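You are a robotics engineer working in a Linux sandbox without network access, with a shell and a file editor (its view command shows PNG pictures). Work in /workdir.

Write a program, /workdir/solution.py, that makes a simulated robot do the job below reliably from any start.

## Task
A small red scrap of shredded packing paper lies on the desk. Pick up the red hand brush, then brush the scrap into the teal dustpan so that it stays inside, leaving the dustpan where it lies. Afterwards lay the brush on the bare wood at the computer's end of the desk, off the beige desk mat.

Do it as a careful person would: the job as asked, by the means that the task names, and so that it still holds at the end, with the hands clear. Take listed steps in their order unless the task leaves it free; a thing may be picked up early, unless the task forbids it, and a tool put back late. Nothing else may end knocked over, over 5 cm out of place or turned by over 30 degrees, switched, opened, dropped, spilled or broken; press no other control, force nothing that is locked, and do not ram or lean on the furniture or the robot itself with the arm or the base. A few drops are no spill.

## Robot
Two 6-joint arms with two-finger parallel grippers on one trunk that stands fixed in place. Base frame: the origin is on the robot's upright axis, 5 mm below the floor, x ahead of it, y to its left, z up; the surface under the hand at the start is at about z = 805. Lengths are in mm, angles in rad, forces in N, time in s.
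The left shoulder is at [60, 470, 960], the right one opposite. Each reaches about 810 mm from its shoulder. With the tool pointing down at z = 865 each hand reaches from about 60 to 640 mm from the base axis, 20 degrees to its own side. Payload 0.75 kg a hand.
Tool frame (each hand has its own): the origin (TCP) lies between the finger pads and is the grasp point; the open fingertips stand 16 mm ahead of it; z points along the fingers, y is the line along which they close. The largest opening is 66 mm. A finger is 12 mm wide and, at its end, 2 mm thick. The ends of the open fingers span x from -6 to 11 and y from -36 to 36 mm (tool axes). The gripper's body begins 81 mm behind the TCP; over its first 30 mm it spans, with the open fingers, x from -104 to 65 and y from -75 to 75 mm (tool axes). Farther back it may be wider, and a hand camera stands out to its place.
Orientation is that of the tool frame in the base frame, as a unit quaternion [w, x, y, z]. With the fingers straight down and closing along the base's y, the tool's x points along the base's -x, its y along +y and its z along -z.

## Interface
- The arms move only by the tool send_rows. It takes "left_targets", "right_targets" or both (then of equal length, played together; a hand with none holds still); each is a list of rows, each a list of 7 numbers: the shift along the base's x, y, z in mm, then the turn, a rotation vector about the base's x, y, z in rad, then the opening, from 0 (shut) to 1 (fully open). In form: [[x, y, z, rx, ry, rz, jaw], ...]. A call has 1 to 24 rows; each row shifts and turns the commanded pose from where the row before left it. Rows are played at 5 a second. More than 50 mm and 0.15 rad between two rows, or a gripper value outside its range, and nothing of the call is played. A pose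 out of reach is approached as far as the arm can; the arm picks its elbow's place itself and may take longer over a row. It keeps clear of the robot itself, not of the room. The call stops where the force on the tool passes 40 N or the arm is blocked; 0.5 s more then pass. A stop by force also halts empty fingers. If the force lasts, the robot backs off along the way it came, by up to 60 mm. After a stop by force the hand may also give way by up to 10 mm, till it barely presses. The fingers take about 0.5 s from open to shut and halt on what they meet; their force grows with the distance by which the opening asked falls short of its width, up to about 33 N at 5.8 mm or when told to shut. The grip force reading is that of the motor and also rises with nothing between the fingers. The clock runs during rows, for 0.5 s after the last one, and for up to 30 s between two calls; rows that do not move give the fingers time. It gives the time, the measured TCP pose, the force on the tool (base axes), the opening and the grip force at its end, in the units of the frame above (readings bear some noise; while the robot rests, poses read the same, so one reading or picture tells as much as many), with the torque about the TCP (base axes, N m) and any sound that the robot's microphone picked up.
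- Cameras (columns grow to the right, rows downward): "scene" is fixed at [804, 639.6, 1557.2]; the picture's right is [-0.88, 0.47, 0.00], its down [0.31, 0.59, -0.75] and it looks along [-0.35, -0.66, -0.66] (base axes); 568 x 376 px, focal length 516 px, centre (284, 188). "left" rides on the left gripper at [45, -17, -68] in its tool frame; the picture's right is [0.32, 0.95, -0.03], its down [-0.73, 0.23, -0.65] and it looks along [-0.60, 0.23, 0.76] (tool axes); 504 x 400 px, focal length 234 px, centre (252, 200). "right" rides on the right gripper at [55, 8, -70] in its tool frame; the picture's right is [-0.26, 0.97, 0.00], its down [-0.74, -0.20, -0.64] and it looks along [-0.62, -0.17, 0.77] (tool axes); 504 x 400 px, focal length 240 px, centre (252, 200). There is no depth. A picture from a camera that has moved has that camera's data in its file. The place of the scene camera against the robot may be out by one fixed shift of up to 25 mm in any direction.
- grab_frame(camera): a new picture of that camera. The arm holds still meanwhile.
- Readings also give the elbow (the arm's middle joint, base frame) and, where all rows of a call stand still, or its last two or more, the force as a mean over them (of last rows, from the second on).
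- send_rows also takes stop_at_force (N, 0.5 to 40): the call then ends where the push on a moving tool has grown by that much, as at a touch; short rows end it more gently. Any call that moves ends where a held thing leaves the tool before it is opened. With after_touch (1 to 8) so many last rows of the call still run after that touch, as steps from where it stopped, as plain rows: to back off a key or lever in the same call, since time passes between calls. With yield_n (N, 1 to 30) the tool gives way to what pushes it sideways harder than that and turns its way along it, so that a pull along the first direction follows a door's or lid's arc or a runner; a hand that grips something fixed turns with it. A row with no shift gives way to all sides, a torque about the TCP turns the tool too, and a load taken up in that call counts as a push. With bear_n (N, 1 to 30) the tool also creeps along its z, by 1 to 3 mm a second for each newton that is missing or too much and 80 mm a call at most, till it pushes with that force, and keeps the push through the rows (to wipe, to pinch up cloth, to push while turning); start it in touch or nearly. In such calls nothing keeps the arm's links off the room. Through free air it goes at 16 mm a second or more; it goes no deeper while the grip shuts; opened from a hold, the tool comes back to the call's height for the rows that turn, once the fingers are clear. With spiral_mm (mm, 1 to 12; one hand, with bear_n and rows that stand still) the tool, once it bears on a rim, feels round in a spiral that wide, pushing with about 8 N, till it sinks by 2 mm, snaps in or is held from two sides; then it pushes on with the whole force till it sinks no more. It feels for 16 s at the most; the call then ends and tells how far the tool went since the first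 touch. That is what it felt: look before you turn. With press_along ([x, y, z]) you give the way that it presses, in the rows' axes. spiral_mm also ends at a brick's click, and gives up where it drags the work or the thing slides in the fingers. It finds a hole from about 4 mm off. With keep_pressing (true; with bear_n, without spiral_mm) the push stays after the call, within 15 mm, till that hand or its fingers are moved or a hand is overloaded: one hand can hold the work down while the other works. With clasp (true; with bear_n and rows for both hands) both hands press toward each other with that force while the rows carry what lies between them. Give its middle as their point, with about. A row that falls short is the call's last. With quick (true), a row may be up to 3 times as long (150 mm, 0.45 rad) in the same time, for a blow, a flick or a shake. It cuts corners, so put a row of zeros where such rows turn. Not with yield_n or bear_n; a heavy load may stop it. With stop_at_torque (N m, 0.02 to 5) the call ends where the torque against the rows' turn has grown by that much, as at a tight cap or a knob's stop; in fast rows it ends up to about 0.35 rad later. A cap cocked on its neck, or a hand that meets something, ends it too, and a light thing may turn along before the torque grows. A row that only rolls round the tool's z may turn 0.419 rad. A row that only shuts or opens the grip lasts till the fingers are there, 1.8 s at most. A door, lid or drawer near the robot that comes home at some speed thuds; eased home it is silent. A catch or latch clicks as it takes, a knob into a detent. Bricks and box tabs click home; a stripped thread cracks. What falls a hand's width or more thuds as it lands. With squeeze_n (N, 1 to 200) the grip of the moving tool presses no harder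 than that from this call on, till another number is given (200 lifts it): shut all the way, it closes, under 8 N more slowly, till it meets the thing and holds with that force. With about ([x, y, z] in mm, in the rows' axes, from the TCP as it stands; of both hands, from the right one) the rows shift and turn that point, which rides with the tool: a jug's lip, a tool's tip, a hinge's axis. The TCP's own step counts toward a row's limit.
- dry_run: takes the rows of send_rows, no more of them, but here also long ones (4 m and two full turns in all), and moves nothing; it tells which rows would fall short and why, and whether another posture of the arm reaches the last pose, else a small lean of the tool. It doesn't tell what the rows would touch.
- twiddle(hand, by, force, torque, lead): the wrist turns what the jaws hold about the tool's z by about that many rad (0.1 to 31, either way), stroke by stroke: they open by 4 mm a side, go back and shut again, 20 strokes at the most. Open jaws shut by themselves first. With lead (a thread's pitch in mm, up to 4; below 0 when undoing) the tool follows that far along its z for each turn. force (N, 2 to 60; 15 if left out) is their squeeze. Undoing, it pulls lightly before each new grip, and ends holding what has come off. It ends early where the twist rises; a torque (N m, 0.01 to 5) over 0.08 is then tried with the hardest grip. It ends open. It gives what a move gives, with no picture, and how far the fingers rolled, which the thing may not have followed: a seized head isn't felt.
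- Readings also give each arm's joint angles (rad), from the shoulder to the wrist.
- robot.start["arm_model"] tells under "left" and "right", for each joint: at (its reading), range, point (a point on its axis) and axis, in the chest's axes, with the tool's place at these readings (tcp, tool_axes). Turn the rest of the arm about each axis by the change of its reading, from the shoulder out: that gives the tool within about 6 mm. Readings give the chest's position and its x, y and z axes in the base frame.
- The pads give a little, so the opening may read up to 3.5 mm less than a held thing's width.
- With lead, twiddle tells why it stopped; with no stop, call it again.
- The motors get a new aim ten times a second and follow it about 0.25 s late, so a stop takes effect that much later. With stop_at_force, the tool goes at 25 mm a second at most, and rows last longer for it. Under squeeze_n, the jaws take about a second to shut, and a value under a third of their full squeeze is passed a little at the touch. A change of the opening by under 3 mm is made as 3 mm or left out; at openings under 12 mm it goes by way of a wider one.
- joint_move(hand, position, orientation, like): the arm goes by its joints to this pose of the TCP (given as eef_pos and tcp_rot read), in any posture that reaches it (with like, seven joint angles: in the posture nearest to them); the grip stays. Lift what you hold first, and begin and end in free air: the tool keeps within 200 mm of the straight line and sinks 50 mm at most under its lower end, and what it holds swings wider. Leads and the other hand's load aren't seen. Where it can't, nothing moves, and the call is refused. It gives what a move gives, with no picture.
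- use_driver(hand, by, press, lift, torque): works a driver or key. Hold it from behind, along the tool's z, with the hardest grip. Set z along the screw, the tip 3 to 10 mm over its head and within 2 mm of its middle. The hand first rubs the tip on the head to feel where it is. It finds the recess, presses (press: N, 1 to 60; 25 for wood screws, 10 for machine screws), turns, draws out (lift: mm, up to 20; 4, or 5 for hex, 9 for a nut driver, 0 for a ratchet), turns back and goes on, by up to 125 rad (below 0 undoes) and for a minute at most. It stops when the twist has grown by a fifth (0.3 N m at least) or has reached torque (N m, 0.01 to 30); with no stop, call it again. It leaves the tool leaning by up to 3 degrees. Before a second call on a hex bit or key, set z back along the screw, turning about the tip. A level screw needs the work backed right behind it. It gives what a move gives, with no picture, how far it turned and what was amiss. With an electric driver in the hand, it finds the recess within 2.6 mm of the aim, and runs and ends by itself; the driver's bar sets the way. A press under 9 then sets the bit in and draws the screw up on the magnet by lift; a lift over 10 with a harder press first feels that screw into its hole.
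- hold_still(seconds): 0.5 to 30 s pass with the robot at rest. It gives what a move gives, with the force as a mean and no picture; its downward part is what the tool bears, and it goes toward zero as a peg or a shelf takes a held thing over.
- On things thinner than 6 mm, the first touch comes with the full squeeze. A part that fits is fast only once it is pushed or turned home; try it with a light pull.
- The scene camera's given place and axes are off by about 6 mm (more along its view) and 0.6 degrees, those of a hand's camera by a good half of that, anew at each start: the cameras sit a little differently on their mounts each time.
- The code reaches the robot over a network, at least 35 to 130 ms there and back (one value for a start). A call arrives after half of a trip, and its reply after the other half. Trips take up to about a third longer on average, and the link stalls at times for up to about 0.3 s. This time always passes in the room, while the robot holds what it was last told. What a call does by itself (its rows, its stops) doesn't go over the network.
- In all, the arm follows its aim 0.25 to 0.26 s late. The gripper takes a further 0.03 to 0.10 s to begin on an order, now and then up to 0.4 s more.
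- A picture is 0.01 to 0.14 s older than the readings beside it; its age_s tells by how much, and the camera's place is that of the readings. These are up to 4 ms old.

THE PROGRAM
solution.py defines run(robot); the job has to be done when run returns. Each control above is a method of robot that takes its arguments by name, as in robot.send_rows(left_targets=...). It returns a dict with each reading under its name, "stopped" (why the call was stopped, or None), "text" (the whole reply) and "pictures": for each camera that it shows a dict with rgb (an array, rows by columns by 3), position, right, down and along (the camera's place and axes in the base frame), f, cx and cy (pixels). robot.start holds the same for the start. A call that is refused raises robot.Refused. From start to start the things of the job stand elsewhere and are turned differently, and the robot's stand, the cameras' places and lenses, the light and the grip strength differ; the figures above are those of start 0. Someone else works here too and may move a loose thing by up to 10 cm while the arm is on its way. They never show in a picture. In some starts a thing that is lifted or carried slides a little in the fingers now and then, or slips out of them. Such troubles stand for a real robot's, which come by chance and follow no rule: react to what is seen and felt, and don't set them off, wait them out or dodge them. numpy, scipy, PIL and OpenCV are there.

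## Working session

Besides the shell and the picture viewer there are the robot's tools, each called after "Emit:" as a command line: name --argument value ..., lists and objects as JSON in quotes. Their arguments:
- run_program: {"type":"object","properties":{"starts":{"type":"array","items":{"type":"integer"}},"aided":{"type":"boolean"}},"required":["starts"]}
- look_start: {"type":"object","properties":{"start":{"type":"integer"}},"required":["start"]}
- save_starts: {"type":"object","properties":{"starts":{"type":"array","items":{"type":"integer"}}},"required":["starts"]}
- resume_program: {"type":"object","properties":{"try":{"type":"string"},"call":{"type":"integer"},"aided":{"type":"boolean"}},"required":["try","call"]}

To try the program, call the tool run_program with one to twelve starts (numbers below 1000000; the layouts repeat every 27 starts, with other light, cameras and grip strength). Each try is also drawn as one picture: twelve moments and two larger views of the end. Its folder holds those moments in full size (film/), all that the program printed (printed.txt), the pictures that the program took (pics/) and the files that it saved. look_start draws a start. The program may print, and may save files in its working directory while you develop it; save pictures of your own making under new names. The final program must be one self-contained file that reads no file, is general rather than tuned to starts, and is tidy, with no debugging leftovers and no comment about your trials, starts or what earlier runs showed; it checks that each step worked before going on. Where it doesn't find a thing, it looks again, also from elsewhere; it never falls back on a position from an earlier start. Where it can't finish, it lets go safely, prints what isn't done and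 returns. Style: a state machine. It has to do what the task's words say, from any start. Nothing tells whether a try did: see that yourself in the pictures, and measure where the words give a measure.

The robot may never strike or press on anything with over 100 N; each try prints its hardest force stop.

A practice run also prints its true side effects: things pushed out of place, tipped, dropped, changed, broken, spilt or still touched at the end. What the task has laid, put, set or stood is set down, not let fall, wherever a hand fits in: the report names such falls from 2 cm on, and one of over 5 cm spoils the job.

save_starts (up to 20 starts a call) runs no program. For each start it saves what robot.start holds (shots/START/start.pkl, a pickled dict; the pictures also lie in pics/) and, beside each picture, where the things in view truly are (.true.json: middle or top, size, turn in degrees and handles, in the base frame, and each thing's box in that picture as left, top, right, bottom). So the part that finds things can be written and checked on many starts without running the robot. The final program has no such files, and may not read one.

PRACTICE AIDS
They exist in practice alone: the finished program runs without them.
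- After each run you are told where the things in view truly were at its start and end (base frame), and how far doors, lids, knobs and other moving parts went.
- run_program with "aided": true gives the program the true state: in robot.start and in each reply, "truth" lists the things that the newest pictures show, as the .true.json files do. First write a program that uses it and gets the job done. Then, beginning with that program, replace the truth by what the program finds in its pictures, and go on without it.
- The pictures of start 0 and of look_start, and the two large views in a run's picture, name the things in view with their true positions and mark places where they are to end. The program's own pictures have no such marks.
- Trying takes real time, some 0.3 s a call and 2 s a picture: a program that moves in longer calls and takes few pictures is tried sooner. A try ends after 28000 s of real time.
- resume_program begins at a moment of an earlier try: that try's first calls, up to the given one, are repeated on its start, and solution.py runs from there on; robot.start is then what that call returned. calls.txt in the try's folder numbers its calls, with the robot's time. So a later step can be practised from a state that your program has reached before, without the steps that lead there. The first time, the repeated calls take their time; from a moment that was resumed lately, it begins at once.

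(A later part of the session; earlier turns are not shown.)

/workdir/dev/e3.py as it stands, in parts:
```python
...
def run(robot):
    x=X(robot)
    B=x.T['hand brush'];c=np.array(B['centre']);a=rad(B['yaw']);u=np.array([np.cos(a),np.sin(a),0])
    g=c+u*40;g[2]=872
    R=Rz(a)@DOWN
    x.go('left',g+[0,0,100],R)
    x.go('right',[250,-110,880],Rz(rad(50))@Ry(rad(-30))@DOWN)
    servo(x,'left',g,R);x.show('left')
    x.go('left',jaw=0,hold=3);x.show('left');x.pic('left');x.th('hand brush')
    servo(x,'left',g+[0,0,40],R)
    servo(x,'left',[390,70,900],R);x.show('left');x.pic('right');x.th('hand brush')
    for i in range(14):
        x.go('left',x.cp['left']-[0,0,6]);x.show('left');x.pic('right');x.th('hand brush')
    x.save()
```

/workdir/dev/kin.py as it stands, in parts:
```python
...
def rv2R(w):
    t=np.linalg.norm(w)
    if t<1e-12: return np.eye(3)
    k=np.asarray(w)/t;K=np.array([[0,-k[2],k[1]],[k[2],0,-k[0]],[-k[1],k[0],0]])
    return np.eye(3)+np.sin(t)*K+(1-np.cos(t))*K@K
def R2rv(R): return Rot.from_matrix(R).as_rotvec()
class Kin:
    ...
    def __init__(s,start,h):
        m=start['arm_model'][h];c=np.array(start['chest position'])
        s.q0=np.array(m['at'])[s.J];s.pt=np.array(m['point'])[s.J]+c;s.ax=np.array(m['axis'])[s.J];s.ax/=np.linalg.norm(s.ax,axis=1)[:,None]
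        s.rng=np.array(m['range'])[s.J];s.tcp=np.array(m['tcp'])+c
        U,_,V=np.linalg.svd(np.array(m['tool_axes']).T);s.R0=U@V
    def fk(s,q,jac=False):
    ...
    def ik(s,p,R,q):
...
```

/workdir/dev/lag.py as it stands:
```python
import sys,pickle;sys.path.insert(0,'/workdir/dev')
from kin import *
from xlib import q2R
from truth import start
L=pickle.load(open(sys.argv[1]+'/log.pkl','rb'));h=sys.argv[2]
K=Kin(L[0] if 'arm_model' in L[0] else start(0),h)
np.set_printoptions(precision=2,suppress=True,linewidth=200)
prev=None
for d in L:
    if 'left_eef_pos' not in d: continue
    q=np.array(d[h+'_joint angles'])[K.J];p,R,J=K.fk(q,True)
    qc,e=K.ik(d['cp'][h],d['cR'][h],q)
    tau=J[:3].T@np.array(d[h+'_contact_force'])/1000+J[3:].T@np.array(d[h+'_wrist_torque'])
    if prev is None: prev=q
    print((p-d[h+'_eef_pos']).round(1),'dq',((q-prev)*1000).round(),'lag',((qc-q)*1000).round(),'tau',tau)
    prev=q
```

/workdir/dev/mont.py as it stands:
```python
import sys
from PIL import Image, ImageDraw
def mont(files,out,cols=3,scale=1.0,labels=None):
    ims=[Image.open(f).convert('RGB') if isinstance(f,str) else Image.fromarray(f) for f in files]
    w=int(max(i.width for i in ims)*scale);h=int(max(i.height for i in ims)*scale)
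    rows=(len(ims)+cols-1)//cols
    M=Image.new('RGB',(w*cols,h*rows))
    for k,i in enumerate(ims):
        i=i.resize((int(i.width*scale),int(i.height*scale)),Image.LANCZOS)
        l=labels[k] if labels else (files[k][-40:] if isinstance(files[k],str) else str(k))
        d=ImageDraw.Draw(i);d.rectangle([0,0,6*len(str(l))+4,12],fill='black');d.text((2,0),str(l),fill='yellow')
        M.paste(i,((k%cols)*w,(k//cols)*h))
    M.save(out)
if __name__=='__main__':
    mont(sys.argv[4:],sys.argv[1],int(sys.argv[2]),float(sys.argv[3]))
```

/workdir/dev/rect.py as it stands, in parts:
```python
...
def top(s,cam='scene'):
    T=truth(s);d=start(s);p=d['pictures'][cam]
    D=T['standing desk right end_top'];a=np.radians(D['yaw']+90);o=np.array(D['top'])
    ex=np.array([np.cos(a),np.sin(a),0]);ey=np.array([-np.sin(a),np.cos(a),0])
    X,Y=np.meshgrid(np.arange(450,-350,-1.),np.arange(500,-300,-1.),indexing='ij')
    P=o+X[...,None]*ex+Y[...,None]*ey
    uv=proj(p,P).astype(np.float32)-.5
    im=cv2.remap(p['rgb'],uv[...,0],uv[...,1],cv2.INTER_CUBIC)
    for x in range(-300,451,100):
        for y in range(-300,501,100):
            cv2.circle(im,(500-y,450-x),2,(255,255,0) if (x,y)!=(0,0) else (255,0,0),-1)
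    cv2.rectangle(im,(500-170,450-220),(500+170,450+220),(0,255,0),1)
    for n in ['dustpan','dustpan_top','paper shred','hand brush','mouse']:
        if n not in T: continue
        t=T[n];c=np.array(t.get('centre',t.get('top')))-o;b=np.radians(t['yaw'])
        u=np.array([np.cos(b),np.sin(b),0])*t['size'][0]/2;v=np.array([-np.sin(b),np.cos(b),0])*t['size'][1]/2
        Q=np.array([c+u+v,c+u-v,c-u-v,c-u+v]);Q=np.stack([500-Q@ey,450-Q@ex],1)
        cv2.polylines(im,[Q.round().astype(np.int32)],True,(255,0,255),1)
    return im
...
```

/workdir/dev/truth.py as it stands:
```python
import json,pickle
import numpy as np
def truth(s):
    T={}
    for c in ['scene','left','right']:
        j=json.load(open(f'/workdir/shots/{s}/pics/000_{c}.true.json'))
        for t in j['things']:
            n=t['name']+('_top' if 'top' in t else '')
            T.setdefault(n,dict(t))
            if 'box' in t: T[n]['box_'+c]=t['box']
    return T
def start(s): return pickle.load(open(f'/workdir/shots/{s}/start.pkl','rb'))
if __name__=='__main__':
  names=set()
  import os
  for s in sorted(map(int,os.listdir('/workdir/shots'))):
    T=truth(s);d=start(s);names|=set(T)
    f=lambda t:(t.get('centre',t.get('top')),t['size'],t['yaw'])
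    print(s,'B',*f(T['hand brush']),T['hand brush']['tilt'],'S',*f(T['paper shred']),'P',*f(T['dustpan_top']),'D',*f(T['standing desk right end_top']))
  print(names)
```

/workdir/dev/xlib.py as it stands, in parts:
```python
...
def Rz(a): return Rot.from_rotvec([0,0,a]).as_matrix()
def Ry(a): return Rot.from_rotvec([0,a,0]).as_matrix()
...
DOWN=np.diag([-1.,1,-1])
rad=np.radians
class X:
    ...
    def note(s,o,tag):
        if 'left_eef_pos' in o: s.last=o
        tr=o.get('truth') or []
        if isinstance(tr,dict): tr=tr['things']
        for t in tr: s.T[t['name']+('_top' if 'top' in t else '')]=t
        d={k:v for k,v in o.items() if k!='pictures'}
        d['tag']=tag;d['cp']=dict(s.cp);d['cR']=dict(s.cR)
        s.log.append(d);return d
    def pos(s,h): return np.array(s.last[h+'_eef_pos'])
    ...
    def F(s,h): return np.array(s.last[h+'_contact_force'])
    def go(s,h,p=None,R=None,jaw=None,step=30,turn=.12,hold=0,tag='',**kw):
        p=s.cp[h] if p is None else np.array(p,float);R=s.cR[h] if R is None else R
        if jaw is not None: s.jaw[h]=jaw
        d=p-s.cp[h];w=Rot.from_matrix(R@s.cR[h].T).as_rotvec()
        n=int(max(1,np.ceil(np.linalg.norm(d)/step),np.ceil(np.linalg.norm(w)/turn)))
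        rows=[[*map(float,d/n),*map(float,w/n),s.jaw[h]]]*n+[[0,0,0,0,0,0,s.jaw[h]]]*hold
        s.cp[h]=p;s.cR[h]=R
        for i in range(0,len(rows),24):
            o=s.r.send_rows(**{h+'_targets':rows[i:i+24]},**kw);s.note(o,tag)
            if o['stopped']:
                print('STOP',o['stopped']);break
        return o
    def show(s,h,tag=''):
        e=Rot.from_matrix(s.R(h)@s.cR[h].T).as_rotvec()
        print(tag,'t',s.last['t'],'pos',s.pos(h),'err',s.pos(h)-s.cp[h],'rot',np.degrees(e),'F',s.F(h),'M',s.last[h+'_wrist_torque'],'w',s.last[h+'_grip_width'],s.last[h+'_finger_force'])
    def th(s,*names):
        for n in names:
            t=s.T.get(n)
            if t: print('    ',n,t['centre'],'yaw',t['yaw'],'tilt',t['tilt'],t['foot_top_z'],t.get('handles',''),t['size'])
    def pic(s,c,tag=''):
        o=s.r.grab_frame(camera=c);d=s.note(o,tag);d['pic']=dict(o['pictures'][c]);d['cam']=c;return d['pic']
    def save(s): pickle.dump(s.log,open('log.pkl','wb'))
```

View /workdir/dev/m.png

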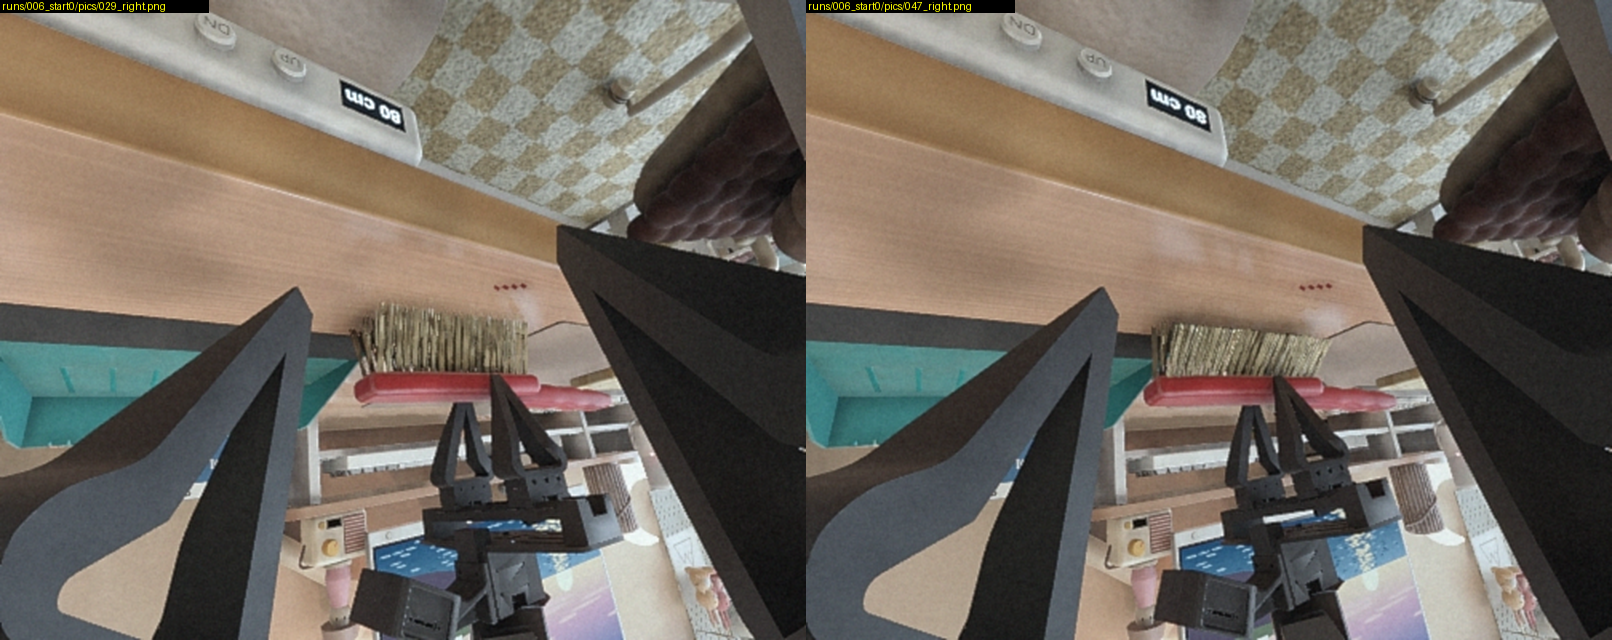

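```bash
cd /workdir; sed -i 's/.tau.,tau)/"tau",(tau-tau[4]*np.array([0,1,1,0,0,0]))[:3])/' dev/lag.py; python3 dev/lag.py runs/006_start0 left | sed 's/.*dq//; s/\. / /g; s/  */ /g'; cat runs/006_start0/calls.txt | head -16 | tr '\n' ';'
```

```text
 [0 0 0 0 0 0.] lag [-0 -1 1 1 -2 -0.] tau [-0.19 -0.02 -0.35]
 [ -241 269 -276 17 14 -1721.] lag [ 7 -9 22 -17 -34 5.] tau [ 0.9 -1.19 2.36]
 [ 0 0 -2 2 0 -2.] lag [ 7 -9 24 -19 -34 7.] tau [ 0.21 -1.77 1.15]
 [ -3 64 213 0 -285 -9.] lag [ 10 1 23 -20 -35 17.] tau [ 0.14 -2.41 -2.07]
 [ 7 2 21 -10 -33 11.] lag [ 10 1 18 -26 -29 20.] tau [-0.19 -2.26 -1.94]
 [ 1 0 2 -2 -5 0.] lag [ 9 1 16 -24 -24 20.] tau [ 0.04 -1.76 -1.22]
 [ -7 -2 -72 10 131 -7.] lag [ 9 -40 6 -18 -21 12.] tau [0.26 4.63 3.3 ]
 [ 4 -16 -8 -10 0 8.] lag [ 12 -54 15 -24 -36 15.] tau [0.24 5.09 1.67]
 [ 3 -22 3 -5 -23 4.] lag [ 13 -51 21 -28 -29 17.] tau [-0.65 5.14 -1.11]
 [ 4 0 4 -9 -2 3.] lag [ 11 -52 24 -21 -24 16.] tau [-0.13 5.58 -0.01]
 [199 50 -42 28 20 192.] lag [ 10 7 -14 -21 -12 17.] tau [ 0.27 -0.86 2.93]
 [ 7 11 -21 -11 0 9.] lag [ 11 1 -3 -28 -22 20.] tau [-0.25 -0.88 2.88]
 [ 3 2 0 -12 -6 12.] lag [ 10 -3 1 -25 -24 16.] tau [-0.28 -0.88 0.53]
 [ 0 0 2 0 -15 0.] lag [ 10 2 10 -25 -25 16.] tau [-0.17 -1.36 -1.46]
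 [ 2 7 8 0 -16 2.] lag [ 8 1 12 -25 -25 15.] tau [-0.22 -1.41 -1.24]
 [ 0 5 9 0 -16 0.] lag [ 8 2 13 -26 -25 15.] tau [-0.05 -1.48 -1.28]
 [ 0 7 9 0 -14 0.] lag [ 8 1 13 -26 -27 16.] tau [-0.38 -1.93 -1.76]
 [ 0 7 5 0 -12 0.] lag [ 8 1 17 -26 -30 16.] tau [-0.44 -1.72 -1.48]
 [ 0 8 11 0 -19 0.] lag [ 8 -0 14 -26 -27 17.] tau [-0.45 -1.45 -1.3 ]
 [ 0 0 1 -5 -9 2.] lag [ 8 7 21 -21 -33 15.] tau [-0.24 -5.26 -3.82]
 [ -2 -3 7 -2 -12 0.] lag [ 10 18 21 -19 -36 16.] tau [-0.42 -8.24 -6.59]
 [ -1 -4 6 -1 -12 0.] lag [ 11 30 22 -18 -38 16.] tau [ -0.99 -10.47 -7.3 ]
 [ -4 0 3 -6 -14 0.] lag [ 15 38 25 -13 -39 16.] tau [ -0.79 -13.5 -8.94]
 [ -5 -1 2 -5 -18 -2.] lag [ 20 47 29 -8 -35 19.] tau [ -2.51 -14.14 -9.2 ]
 [ -5 1 1 -3 -15 -2.] lag [ 25 55 34 -5 -34 21.] tau [ -2.58 -15.7 -10.28]
 [ -4 0 6 -4 -16 -1.] lag [ 29 64 32 -1 -32 23.] tau [ -3.42 -16.85 -10.3 ]
 [ -2 0 1 -2 -14 0.] lag [ 31 73 36 1 -31 23.] tau [ -4.09 -17.2 -9.7 ]
1 3.2 s send_rows;2 5.5 s send_rows;3 6.9 s send_rows;4 7.7 s send_rows;5 9.2 s send_rows;6 9.3 s grab_frame;7 10.2 s send_rows;8 11.0 s send_rows;9 11.7 s send_rows;10 12.5 s send_rows;11 13.9 s send_rows;12 14.6 s send_rows;13 15.4 s send_rows;14 15.4 s grab_frame;15 16.2 s send_rows;16 16.2 s grab_frame;
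```

```bash
cd /workdir; cat > dev/ylib.py <<'E'
import sys;sys.path.insert(0,'/workdir/dev')
from xlib import *
from kin import *
D=np.array([.003,.021,.009,.006,.007,.003])
class Y(X):
    def __init__(s,robot,st=0):
        super().__init__(robot)
        from truth import start
        m=robot.start if 'arm_model' in robot.start else start(st)
        s.K={h:Kin(m,h) for h in('left','right')};s.sg={h:np.zeros(6) for h in s.K};s.b={h:np.zeros(6) for h in s.K}
        s.dp=dict(s.cp);s.dR=dict(s.cR)
    def q(s,h): return s.K[h].ik(s.pos(h),s.R(h),np.array(s.last[h+'_joint angles'])[Kin.J])[0]
    def jm(s,h,p=None,R=None):
        p=s.pos(h) if p is None else np.array(p,float);R=s.R(h) if R is None else R
        q=Rot.from_matrix(R).as_quat()
        o=s.r.joint_move(hand=h,position=[*map(float,p)],orientation=[float(q[i]) for i in(3,0,1,2)],like=list(s.last[h+'_joint angles']))
        s.cp[h]=s.dp[h]=p;s.cR[h]=s.dR[h]=R;s.note(o,'jm')
    def mv(s,h,p=None,R=None,step=20,turn=.08,gain=1,hold=0,**kw):
        K=s.K[h];p0=s.dp[h];R0=s.dR[h];p=p0 if p is None else np.array(p,float);R=R0 if R is None else R
        w=R2rv(R@R0.T);n=int(max(1,np.ceil(np.linalg.norm(p-p0)/step),np.ceil(np.linalg.norm(w)/turn)))
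        q=s.q(h);rows=[]
        for k in range(1,n+1):
            qn,e=K.ik(p0+(p-p0)*k/n,rv2R(w*k/n)@R0,q)
            if e>1: print('IK short',e)
            s.sg[h]=np.clip(s.sg[h]+(qn-q)/.001,-1,1);q=qn
            a,B=K.fk(q+s.b[h]+gain*D*s.sg[h])
            d=a-s.cp[h];v=R2rv(B@s.cR[h].T);m=int(max(np.linalg.norm(d)/49,np.linalg.norm(v)/.149))+1
            rows+=[[*map(float,d/m),*map(float,v/m),s.jaw[h]]]*m;s.cp[h]=a;s.cR[h]=B
        rows+=[[0,0,0,0,0,0,s.jaw[h]]]*hold
        s.dp[h]=p;s.dR[h]=R
        for i in range(0,len(rows),24):
            o=s.r.send_rows(**{h+'_targets':rows[i:i+24]},**kw);d=s.note(o,'mv')
            if o['stopped']: print('STOP',o['stopped']);break
        d['qd']=q;d['sg']=s.sg[h].copy();d['hand']=h;d['b']=s.b[h].copy()
        s.qe=s.q(h)-q
    def rep(s,h='left',tag=''):
        B=s.T['hand brush'];S=s.T['paper shred'];P=s.T['dustpan'];a=rad(B['yaw'])
        rel=Rz(a).T@(np.array(S['centre'])-B['centre'])
        i=lambda v:' '.join('%d'%round(k) for k in v)
        print(tag,'err',i(s.pos(h)-s.dp[h]),'qe',i(s.qe*1000),'F',i(s.F(h)),'| B',i(B['centre']+[B['yaw'],B['tilt'],B['foot_top_z'][0]]),'| S',i(S['centre']+[S['yaw'],S['tilt']]),'rel',i(rel[:2]),'| P',i(P['centre']+[P['yaw']]))
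E
cat > solution.py <<'E'
import sys;sys.path.insert(0,'/workdir/dev')
from ylib import *
def run(robot):
    x=Y(robot);h='left'
    B=x.T['hand brush'];c=np.array(B['centre']);a=rad(B['yaw']);u=np.array([np.cos(a),np.sin(a),0])
    g=c+u*30;g[2]=872
    R=Rz(a)@DOWN
    x.jm('left',g+[0,0,100],R);x.show('left')
    x.jm('right',[300,-230,900],Rz(rad(70))@Ry(rad(-10))@DOWN);x.show('right')
    x.mv(h,g);x.rep()
    x.go('left',jaw=0,hold=3)
    x.mv(h,g+[0,0,30]);x.rep()
    R=Rz(-np.pi/2)@DOWN;Z=869
    S=lambda:np.array(x.T['paper shred']['centre'][:2])
    def stroke(off,d,n,dz,tag):
        p=S()+off
        x.mv(h,[*p,Z+25],R);x.rep(tag='over')
        x.mv(h,[*p,Z-dz],step=8);x.rep(tag='down')
        for i in range(n):
            p=p+d;x.mv(h,[*p,Z-dz],step=6);x.rep(tag=tag)
        x.pic('right');x.pic('left')
        x.mv(h,[*p,Z+25]);x.rep(tag='up');x.pic('right')
    stroke([-35,50],[20,0],3,4,'side')
    stroke([0,130],[0,-20],4,4,'tip')
    stroke([0,70],[0,-20],3,4,'top')
    stroke([-35,50],[25,0],9,4,'pan')
    x.save()
E
```

```text
(no output)
```

Emit:
run_program --starts '[0]' --aided true

```text
start 0: the program ran to its end; ended at 52 s after 48 calls; force stops 0; side effects: hand brush is still touched; picture: runs/007_start0/film.png
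truly, at the start (base frame, mm): hand brush middle [453.0, 196.0, 847.0], turned -85.0 degrees; paper shred middle [324.0, 40.0, 807.0], turned 122.0 degrees; dustpan top [582.0, -103.0, 810.0], turned -177.0 degrees; standing desk right end top [563.0, -57.0, 805.0], turned -85.0 degrees; desk down button middle [303.0, -152.0, 742.0], slid to -0.0 (shut 0.0, open 2.0); desk up button middle [301.0, -123.0, 742.0], slid to -0.0 (shut 0.0, open 2.0); desk sitting height button middle [306.0, -181.0, 742.0], slid to -0.0 (shut 0.0, open 2.0); desk standing height button middle [308.0, -210.0, 742.0], slid to -0.0 (shut 0.0, open 2.0); dustpan middle [620.0, -101.0, 837.0], turned -177.0 degrees; mouse middle [594.0, 328.0, 828.0], turned -97.0 degrees; computer glass door middle [590.0, -445.0, 930.0], turned to 0.0 degrees (shut 0.0, open 100.0)
truly, at the end (base frame, mm): hand brush middle [487.0, 90.0, 858.0], turned -89.0 degrees; paper shred middle [345.0, -25.0, 807.0], turned 107.0 degrees; dustpan top [586.0, -102.0, 810.0], turned -179.0 degrees; standing desk right end top [563.0, -57.0, 805.0], turned -85.0 degrees; desk standing height button middle [308.0, -210.0, 742.0], slid to -0.0 (shut 0.0, open 2.0); desk sitting height button middle [306.0, -181.0, 742.0], slid to -0.0 (shut 0.0, open 2.0); desk down button middle [303.0, -152.0, 742.0], slid to -0.0 (shut 0.0, open 2.0); desk up button middle [301.0, -123.0, 742.0], slid to -0.0 (shut 0.0, open 2.0); dustpan middle [624.0, -101.0, 837.0], turned -179.0 degrees; mouse middle [594.0, 328.0, 828.0], turned -97.0 degrees; computer glass door middle [590.0, -445.0, 930.0], turned to 0.0 degrees (shut 0.0, open 100.0); spare keyboard middle [814.0, 314.0, 895.0], turned -85.0 degrees; desk keyboard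 second control key middle [572.0, 474.0, 835.0], slid to -0.0 (shut 0.0, open 4.0); keycap box middle [903.0, -22.0, 859.0], turned -85.0 degrees; mini radio middle [885.0, 190.0, 1001.0], turned -85.0 degrees
truly, parts that move: desk down button slides from 0 (shut) to 2 (open) mm: -0 at the start, -0 to -0 on the way, -0 at the end; desk up button slides from 0 (shut) to 2 (open) mm: -0 at the start, -0 to -0 on the way, -0 at the end; desk sitting height button slides from 0 (shut) to 2 (open) mm: -0 at the start, -0 to -0 on the way, -0 at the end; desk standing height button slides from 0 (shut) to 2 (open) mm: -0 at the start, -0 to -0 on the way, -0 at the end; computer glass door turns from 0 (shut) to 100 (open) degrees: 0 at the start, 0 to 0 on the way, 0 at the end; desk keyboard menu key slides from 0 (shut) to 4 (open) mm: -0 at the start, -0 to -0 on the way, -0 at the end; desk keyboard second shift key slides from 0 (shut) to 4 (open) mm: -0 at the start, -0 to -0 on the way, -0 at the end; mini radio power button slides from 0 (shut) to 2 (open) mm: -0 at the start, -0 to -0 on the way, -0 at the end
44 -91 1 802 | S 332 10 807 131 1 rel 100 0 | P 620 -101 837 -177
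top err 0 6 -10 qe -4 18 5 -7 4 -4 F -10 19 3 | B 336 92 844 -91 2 802 | S 333 1 807 131 1 rel 91 -1 | P 620 -101 837 -177
top err -1 5 -10 qe -5 18 6 4 4 1 F -10 20 6 | B 334 71 844 -90 2 801 | S 334 -11 807 131 1 rel 82 0 | P 620 -101 837 -177
top err 1 4 -10 qe -3 25 -9 -5 15 -2 F -11 22 4 | B 337 50 845 -91 2 801 | S 335 -24 807 131 0 rel 74 -1 | P 620 -101 837 -177
up err -4 2 -23 qe 2 46 -5 4 9 0 F 1 0 -11 | B 332 48 861 -90 1 820 | S 335 -24 807 131 0 rel 72 3 | P 620 -101 837 -177
over err -1 2 -22 qe 1 45 -4 -2 1 -1 F 12 -22 -6 | B 303 54 862 -91 1 821 | S 335 -24 807 131 0 rel 77 33 | P 620 -101 837 -177
down err -2 2 -12 qe 0 26 -5 4 7 1 F 7 -14 14 | B 302 54 844 -91 1 805 | S 335 -24 807 131 0 rel 77 34 | P 620 -101 837 -177
pan err -1 2 -12 qe 0 24 -4 -2 5 -5 F -12 19 4 | B 328 54 844 -91 1 805 | S 335 -24 807 131 0 rel 78 8 | P 620 -101 837 -177
pan err -1 2 -11 qe -2 21 -1 7 1 -1 F -13 18 4 | B 352 53 845 -90 2 802 | S 335 -24 807 131 0 rel 77 -17 | P 620 -101 837 -177
pan err 0 4 -12 qe -1 19 4 -8 2 -4 F -16 20 3 | B 378 56 844 -91 1 804 | S 335 -24 807 131 0 rel 81 -42 | P 620 -101 837 -177
pan err -2 2 -12 qe -1 19 4 6 3 4 F -17 22 4 | B 401 54 844 -90 1 803 | S 335 -24 807 131 0 rel 78 -66 | P 620 -101 837 -177
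pan err 0 2 -12 qe 1 28 -15 -10 12 -1 F -20 24 2 | B 428 54 845 -90 1 805 | S 335 -24 807 131 0 rel 78 -93 | P 620 -101 837 -177
pan err -3 1 -11 qe 1 38 -36 6 28 -2 F -19 22 4 | B 449 52 844 -90 1 804 | S 335 -24 807 131 0 rel 76 -114 | P 620 -101 837 -177
IK short 36.504586451579826
IK short 37.46729362192304
IK short 38.06338512937294
pan err -10 7 -8 qe 6 45 -27 -2 13 0 F -5 4 -6 | B 466 61 847 -90 2 805 | S 335 -24 807 131 0 rel 85 -131 | P 624 -101 837 -179
IK short 38.909579636275986
IK short 39.99533372220951
IK short 41.30601609257561
IK short 42.82502508321447
IK short 44.53492890617561
pan err -18 18 5 qe -2 71 -78 6 40 2 F 3 -3 -5 | B 481 71 859 -89 4 813 | S 335 -24 807 131 0 rel 92 -148 | P 624 -101 837 -179
IK short 46.41833648897422
IK short 48.45852803989119
IK short 50.63987589114291
IK short 52.94806472003777
IK short 55.370182267611916
pan err -28 30 3 qe -3 72 -61 -1 24 0 F 3 -3 -10 | B 497 82 859 -89 4 811 | S 335 -24 807 131 0 rel 103 -164 | P 624 -101 837 -179
IK short 49.96817885366504
IK short 49.515763780875155
up err -38 36 -27 qe 0 55 -7 1 5 -3 F 17 -16 -8 | B 488 89 858 -89 1 817 | S 345 -25 807 107 0 rel 111 -145 | P 624 -101 837 -179
```

```bash
cd /workdir; head -19 runs/007_start0/printed.txt; python3 - <<'E'
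import sys;sys.path.insert(0,'dev')
from mont import mont
import glob
f=sorted(glob.glob('runs/007_start0/pics/*right.png'));g=sorted(glob.glob('runs/007_start0/pics/*left.png'))
mont([f[1],f[3],f[5],g[1],g[2],g[3]],'dev/m.png',3,1.1)
E
```

```text
 t 2.0 pos [452.5 166.2 965.5] err [-3.1  0.1 -6.5] rot [0.8 0.8 0.2] F [-17.3  11.3  -5.5] M [-0.16, -0.02, 0.02] w 65.9 0.0
 t 3.8 pos [ 297.6 -230.4  889.9] err [ -2.4  -0.4 -10.1] rot [-1.4  1.3 -0.2] F [11.2 10.2 -2.4] M [-0.24, 0.19, 0.04] w 65.9 0.0
 err -4 4 -14 qe -3 22 13 6 -2 -1 F 3 -3 6 | B 453 196 847 -85 0 808 | S 324 40 807 122 0 rel 144 -142 | P 620 -101 837 -177
 err -3 4 -20 qe -1 34 10 -4 -1 3 F 0 1 -11 | B 452 196 873 -85 1 831 | S 324 40 807 122 0 rel 144 -141 | P 620 -101 837 -177
over err -2 3 -15 qe -2 32 4 7 -1 -8 F 11 -18 -5 | B 291 120 869 -91 0 830 | S 324 40 807 122 0 rel 79 34 | P 620 -101 837 -177
down err -2 4 -11 qe -1 22 7 -3 1 0 F 4 -5 14 | B 291 121 844 -91 1 805 | S 324 40 807 122 0 rel 80 34 | P 620 -101 837 -177
side err -2 5 -11 qe -4 22 3 6 8 -1 F -10 14 0 | B 311 121 844 -90 0 805 | S 329 40 807 123 0 rel 81 18 | P 620 -101 837 -177
side err 0 3 -10 qe -3 18 5 -3 -4 2 F -10 13 3 | B 332 119 845 -91 1 804 | S 329 39 806 122 1 rel 80 -2 | P 620 -101 837 -177
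side err -3 3 -11 qe -1 19 5 6 3 -1 F -12 13 3 | B 349 119 844 -91 1 803 | S 330 39 807 122 7 rel 80 -18 | P 620 -101 837 -177
up err -1 4 -18 qe -1 36 5 -7 1 1 F 0 0 -12 | B 351 121 866 -91 0 827 | S 330 39 807 122 7 rel 82 -20 | P 620 -101 837 -177
over err -5 2 -14 qe 4 27 14 2 -10 1 F 11 -14 -5 | B 329 199 870 -91 1 829 | S 330 40 807 122 0 rel 159 4 | P 620 -101 837 -177
down err -1 5 -11 qe -4 23 8 -6 -3 -1 F 3 -4 10 | B 332 202 844 -91 0 804 | S 330 40 807 122 0 rel 162 1 | P 620 -101 837 -177
tip err -2 5 -11 qe -5 23 6 3 4 -7 F -9 14 2 | B 331 182 844 -91 1 804 | S 331 34 807 126 0 rel 148 3 | P 620 -101 837 -177
tip err -2 4 -11 qe -1 22 4 -3 0 0 F -9 15 1 | B 332 160 844 -91 1 803 | S 331 31 806 130 0 rel 129 1 | P 620 -101 837 -177
tip err -3 4 -11 qe -2 19 9 2 0 3 F -10 15 2 | B 331 141 844 -91 1 803 | S 331 21 807 130 0 rel 120 2 | P 620 -101 837 -177
tip err -1 5 -11 qe -2 21 4 -6 4 1 F -10 17 5 | B 333 121 844 -91 1 802 | S 332 10 807 130 0 rel 111 1 | P 620 -101 837 -177
up err -5 2 -17 qe 4 33 6 6 3 2 F 0 1 -12 | B 328 119 867 -91 1 826 | S 332 10 807 130 0 rel 109 6 | P 620 -101 837 -177
over err -2 1 -2 qe 3 3 3 -2 7 4 F -8 12 -5 | B 333 107 881 -91 2 837 | S 332 10 807 131 0 rel 97 1 | P 620 -101 837 -177
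down err -1 3 -11 qe -3 22 1 3 4 -1 F 6 -7 17 | B 334 110 844 -91 1 802 | S 332 10 807 131 1 rel 100 0 | P 620 -101 837 -177
```

View /workdir/dev/m.png

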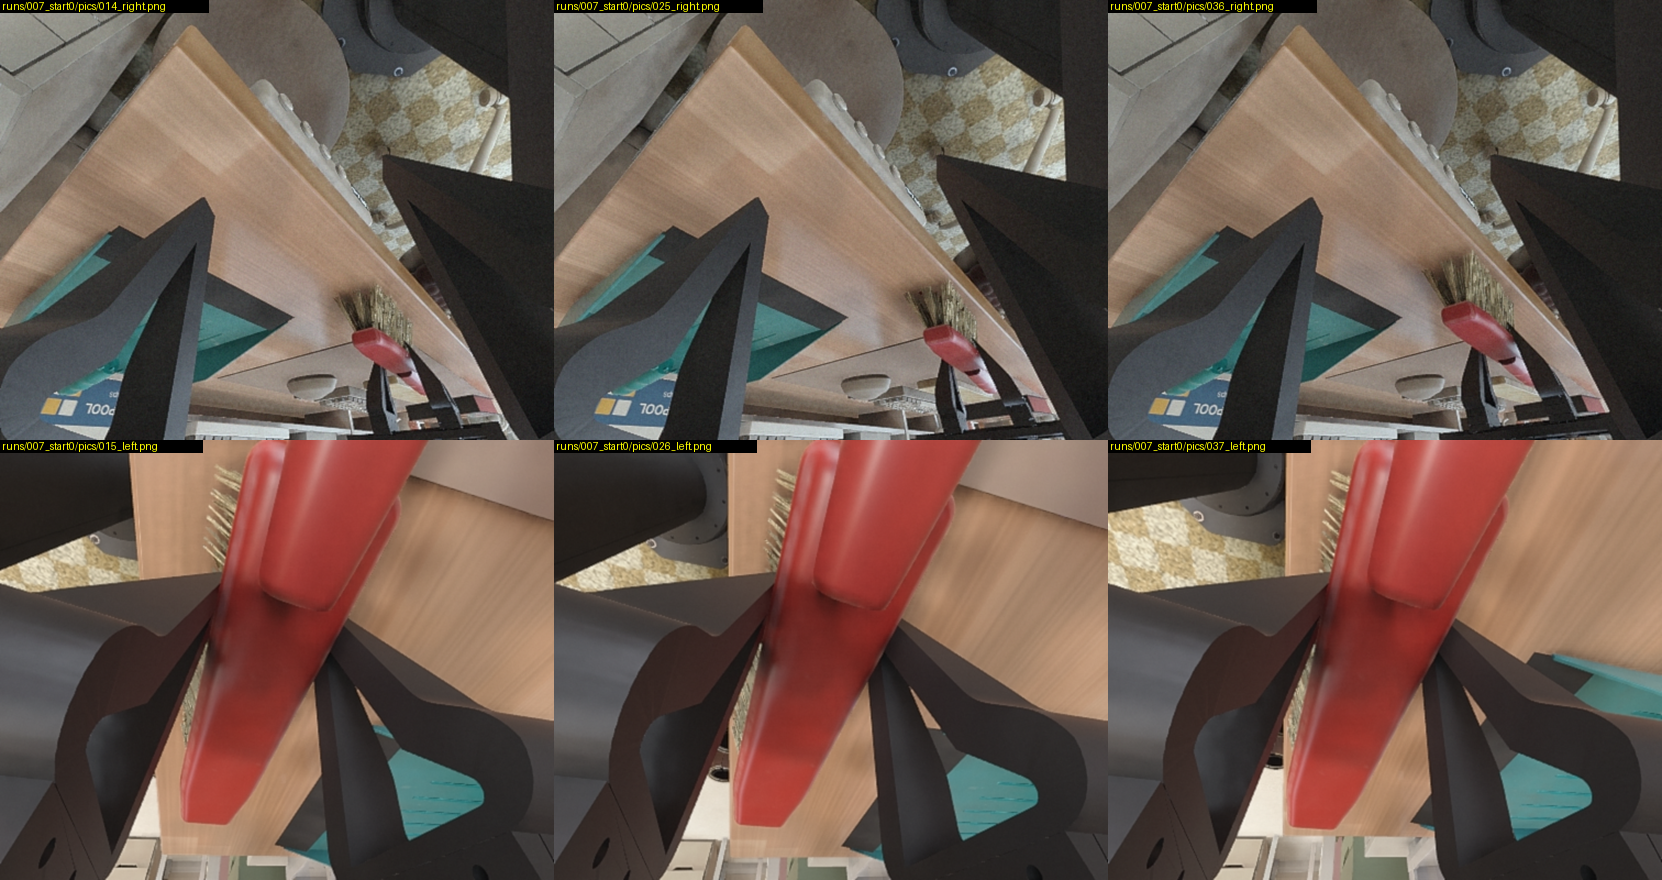

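```bash
cd /workdir; cat >> dev/ylib.py <<'E'
    def sv(s,h,p=None,R=None,n=2,**kw):
        s.mv(h,p,R,**kw)
        for i in range(n):
            s.b[h]-=.8*s.qe
            if np.linalg.norm(s.pos(h)-s.dp[h])<2.5: break
            if i<n-1: s.mv(h)
E
cat > solution.py <<'E'
import sys;sys.path.insert(0,'/workdir/dev')
from ylib import *
def run(robot):
    x=Y(robot);h='left'
    B=x.T['hand brush'];c=np.array(B['centre']);a=rad(B['yaw']);u=np.array([np.cos(a),np.sin(a),0])
    g=c+u*30;g[2]=868
    R=Rz(a)@DOWN
    x.sv('left',g+[0,0,80],R);x.rep()
    x.sv('right',[345,-95,840],Rz(rad(90))@Ry(rad(-10))@DOWN,n=3);x.show('right')
    x.sv(h,g);x.rep()
    x.go('left',jaw=0,hold=3)
    x.sv(h,g+[0,0,30]);x.rep();x.pic('right')
    R=Rz(-np.pi/2)@DOWN;Z=865
    x.sv(h,[370,90,Z+20],R);x.rep()
    for z in (10,5,2,0,-2):
        x.mv(h,[370,90,Z+z],step=5);x.rep(tag=str(z))
    x.pic('right')
    for i in range(1,9):
        x.mv(h,[370-8*i,90,Z-2],step=3);x.rep();x.pic('right')
    x.save()
E
```

```text
(no output)
```

Emit:
run_program --starts '[0]' --aided true

```text
start 0: the program ran to its end; ended at 32 s after 34 calls; force stops 0; side effects: hand brush is still touched; picture: runs/008_start0/film.png
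truly, at the start (base frame, mm): hand brush middle [453.0, 196.0, 847.0], turned -85.0 degrees; paper shred middle [324.0, 40.0, 807.0], turned 122.0 degrees; dustpan top [582.0, -103.0, 810.0], turned -177.0 degrees; standing desk right end top [563.0, -57.0, 805.0], turned -85.0 degrees; desk down button middle [303.0, -152.0, 742.0], slid to -0.0 (shut 0.0, open 2.0); desk up button middle [301.0, -123.0, 742.0], slid to -0.0 (shut 0.0, open 2.0); desk sitting height button middle [306.0, -181.0, 742.0], slid to -0.0 (shut 0.0, open 2.0); desk standing height button middle [308.0, -210.0, 742.0], slid to -0.0 (shut 0.0, open 2.0); dustpan middle [620.0, -101.0, 837.0], turned -177.0 degrees; mouse middle [594.0, 328.0, 828.0], turned -97.0 degrees; computer glass door middle [590.0, -445.0, 930.0], turned to 0.0 degrees (shut 0.0, open 100.0)
truly, at the end (base frame, mm): hand brush middle [317.0, 118.0, 851.0], turned -89.0 degrees; paper shred middle [324.0, 40.0, 807.0], turned 122.0 degrees; dustpan top [582.0, -103.0, 810.0], turned -177.0 degrees; standing desk right end top [563.0, -57.0, 805.0], turned -85.0 degrees; dustpan middle [620.0, -101.0, 837.0], turned -177.0 degrees; mouse middle [594.0, 328.0, 828.0], turned -97.0 degrees; computer glass door middle [590.0, -445.0, 930.0], turned to 0.0 degrees (shut 0.0, open 100.0)
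truly, parts that move: desk down button slides from 0 (shut) to 2 (open) mm: -0 at the start, -0 to -0 on the way, -0 at the end; desk up button slides from 0 (shut) to 2 (open) mm: -0 at the start, -0 to -0 on the way, -0 at the end; desk sitting height button slides from 0 (shut) to 2 (open) mm: -0 at the start, -0 to -0 on the way, -0 at the end; desk standing height button slides from 0 (shut) to 2 (open) mm: -0 at the start, -0 to -0 on the way, -0 at the end; computer glass door turns from 0 (shut) to 100 (open) degrees: 0 at the start, 0 to 0 on the way, 0 at the end; desk keyboard menu key slides from 0 (shut) to 4 (open) mm: -0 at the start, -0 to -0 on the way, -0 at the end; desk keyboard second shift key slides from 0 (shut) to 4 (open) mm: -0 at the start, -0 to -0 on the way, -0 at the end; desk keyboard slash key slides from 0 (shut) to 4 (open) mm: -0 at the start, -0 to -0 on the way, -0 at the end
 err -1 1 -3 qe -1 10 -9 1 14 -10 F 20 -14 1 | B 453 196 847 -85 0 808 | S 324 40 807 122 0 rel 144 -142 | P 620 -101 837 -177
 t 10.5 pos [345.1 -96.8 838.9] err [ -1.8  -4.8 -12.6] rot [-1.1  2.6  0.2] F [12.1 13.6 -3.9] M [-0.19, 0.3, 0.02] w 65.9 0.1
 err 0 1 0 qe -2 -3 7 2 -5 -1 F -14 10 1 | B 453 196 847 -85 0 808 | S 324 40 807 122 0 rel 144 -142 | P 620 -101 837 -177
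 err 1 2 0 qe -1 4 -6 -7 7 2 F 0 0 -12 | B 457 197 877 -85 1 836 | S 324 40 807 122 0 rel 145 -146 | P 620 -101 837 -177
 err 0 1 1 qe 0 -3 1 -4 1 -1 F -13 15 -3 | B 374 120 865 -91 1 825 | S 324 40 807 122 0 rel 81 -49 | P 620 -101 837 -177
10 err 1 -2 6 qe 1 -6 -11 1 7 0 F 1 -2 8 | B 375 117 859 -91 1 820 | S 324 40 807 122 0 rel 78 -50 | P 620 -101 837 -177
5 err 2 -4 9 qe 0 -14 -8 4 0 2 F 3 -4 11 | B 375 116 857 -91 1 816 | S 324 40 807 122 0 rel 77 -50 | P 620 -101 837 -177
2 err 2 -5 10 qe 0 -17 -6 7 -10 -2 F 2 -2 11 | B 376 114 855 -91 2 812 | S 324 40 807 122 0 rel 75 -51 | P 620 -101 837 -177
0 err 1 -4 12 qe 2 -20 -8 8 3 -1 F -5 4 9 | B 374 115 855 -91 1 813 | S 324 40 807 122 0 rel 76 -49 | P 620 -101 837 -177
-2 err 1 -5 14 qe 2 -22 -11 6 6 0 F -7 6 12 | B 375 114 855 -91 2 812 | S 324 40 807 122 0 rel 75 -50 | P 620 -101 837 -177
 err 5 -3 14 qe -5 -20 -13 5 0 10 F 14 -16 3 | B 370 115 854 -90 2 811 | S 324 40 807 122 0 rel 75 -46 | P 620 -101 837 -177
 err 8 -2 13 qe -12 -20 -12 4 -3 15 F 15 -15 3 | B 365 117 854 -89 2 810 | S 324 40 807 122 0 rel 76 -42 | P 620 -101 837 -177
 err 10 0 13 qe -16 -19 -12 -1 -3 20 F 17 -12 3 | B 359 119 853 -89 2 810 | S 324 40 807 122 0 rel 78 -36 | P 620 -101 837 -177
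 err 10 1 12 qe -20 -20 -9 3 -4 17 F 16 -11 3 | B 351 120 853 -89 2 810 | S 324 40 807 122 0 rel 80 -28 | P 620 -101 837 -177
 err 11 1 12 qe -16 -20 -10 -9 -3 25 F 15 -12 3 | B 344 120 853 -89 2 810 | S 324 40 807 122 0 rel 80 -21 | P 620 -101 837 -177
 err 9 -1 12 qe -16 -17 -15 5 2 26 F 14 -12 1 | B 334 118 852 -88 2 809 | S 324 40 807 122 0 rel 78 -13 | P 620 -101 837 -177
 err 10 0 12 qe -16 -19 -11 -5 -1 23 F 14 -12 2 | B 327 119 852 -89 2 809 | S 324 40 807 122 0 rel 79 -4 | P 620 -101 837 -177
 err 8 -1 11 qe -17 -20 -6 8 -6 21 F 14 -12 1 | B 317 118 851 -89 2 807 | S 324 40 807 122 0 rel 78 6 | P 620 -101 837 -177
```

```bash
cd /workdir; python3 - <<'E'
import sys;sys.path.insert(0,'dev')
from mont import mont
import glob,numpy as np
from PIL import Image
f=sorted(glob.glob('runs/008_start0/pics/*right.png'))
I=[np.array(Image.open(k).convert('RGB'))[::-1,::-1].copy() for k in f]
mont([I[2],I[6],I[10]],'dev/m.png',3,1.3)
E
```

```text
(no output)
```

View /workdir/dev/m.png

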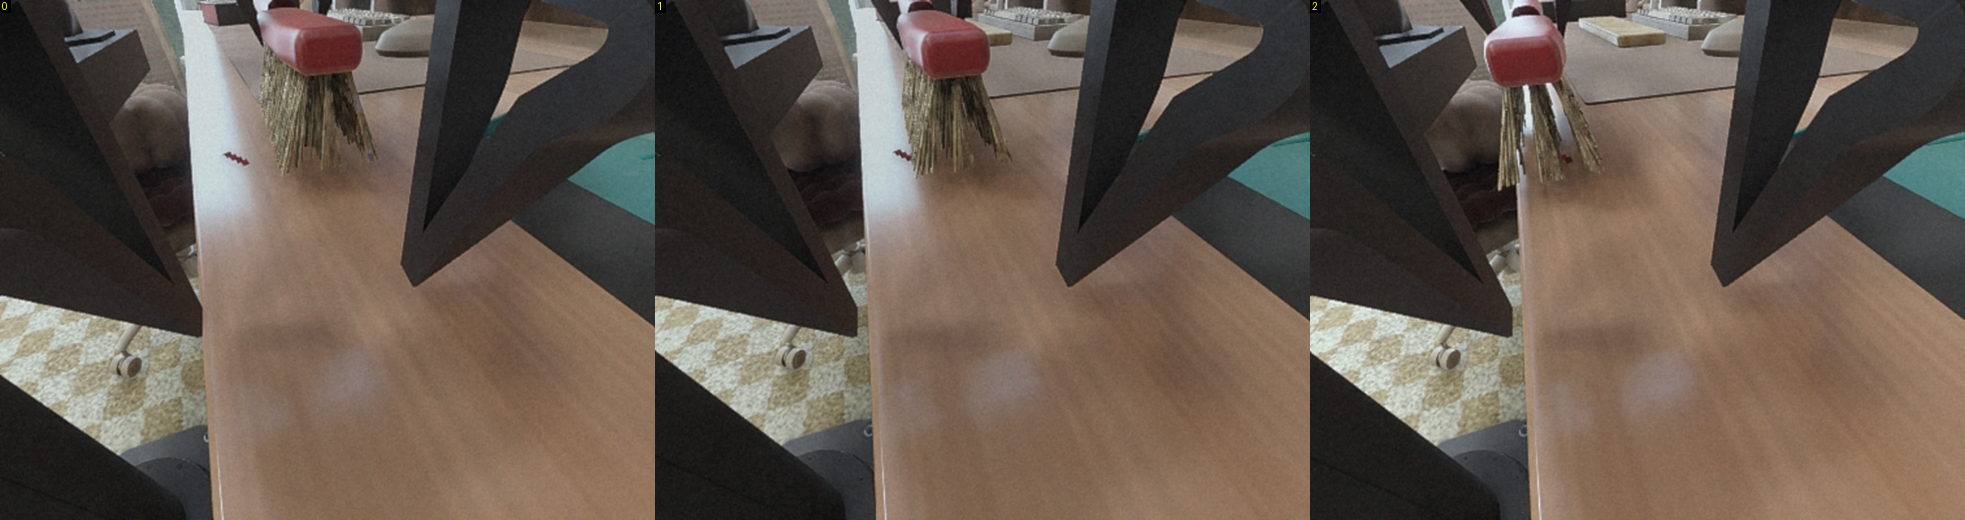

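```bash
cd /workdir; cat > solution.py <<'E'
import sys;sys.path.insert(0,'/workdir/dev')
from ylib import *
def run(robot):
    x=Y(robot);h='left'
    B=x.T['hand brush'];c=np.array(B['centre']);a=rad(B['yaw']);u=np.array([np.cos(a),np.sin(a),0])
    g=c+u*0;g[2]=868
    R=Rz(a)@DOWN
    x.sv('left',g+[0,0,80],R);x.rep()
    x.sv('right',[345,-70,835],Rz(rad(90))@Ry(rad(-35))@DOWN,n=3);x.show('right')
    x.sv(h,g);x.rep()
    x.go('left',jaw=0,hold=3)
    x.sv(h,g+[0,0,30]);x.rep();x.pic('right')
    R=Rz(-np.pi/2)@DOWN;Z=865
    x.sv(h,[292,130,Z+20],R);x.rep()
    for z in (10,5,2,0):
        x.mv(h,[292,130,Z+z],step=5);x.rep(tag=str(z))
    x.pic('right')
    for i in range(1,12):
        x.mv(h,[292+8*i,130,Z-(0 if i<6 else 2*(i-5))],step=3);x.rep();x.pic('right')
    x.save()
E
```

```text
(no output)
```

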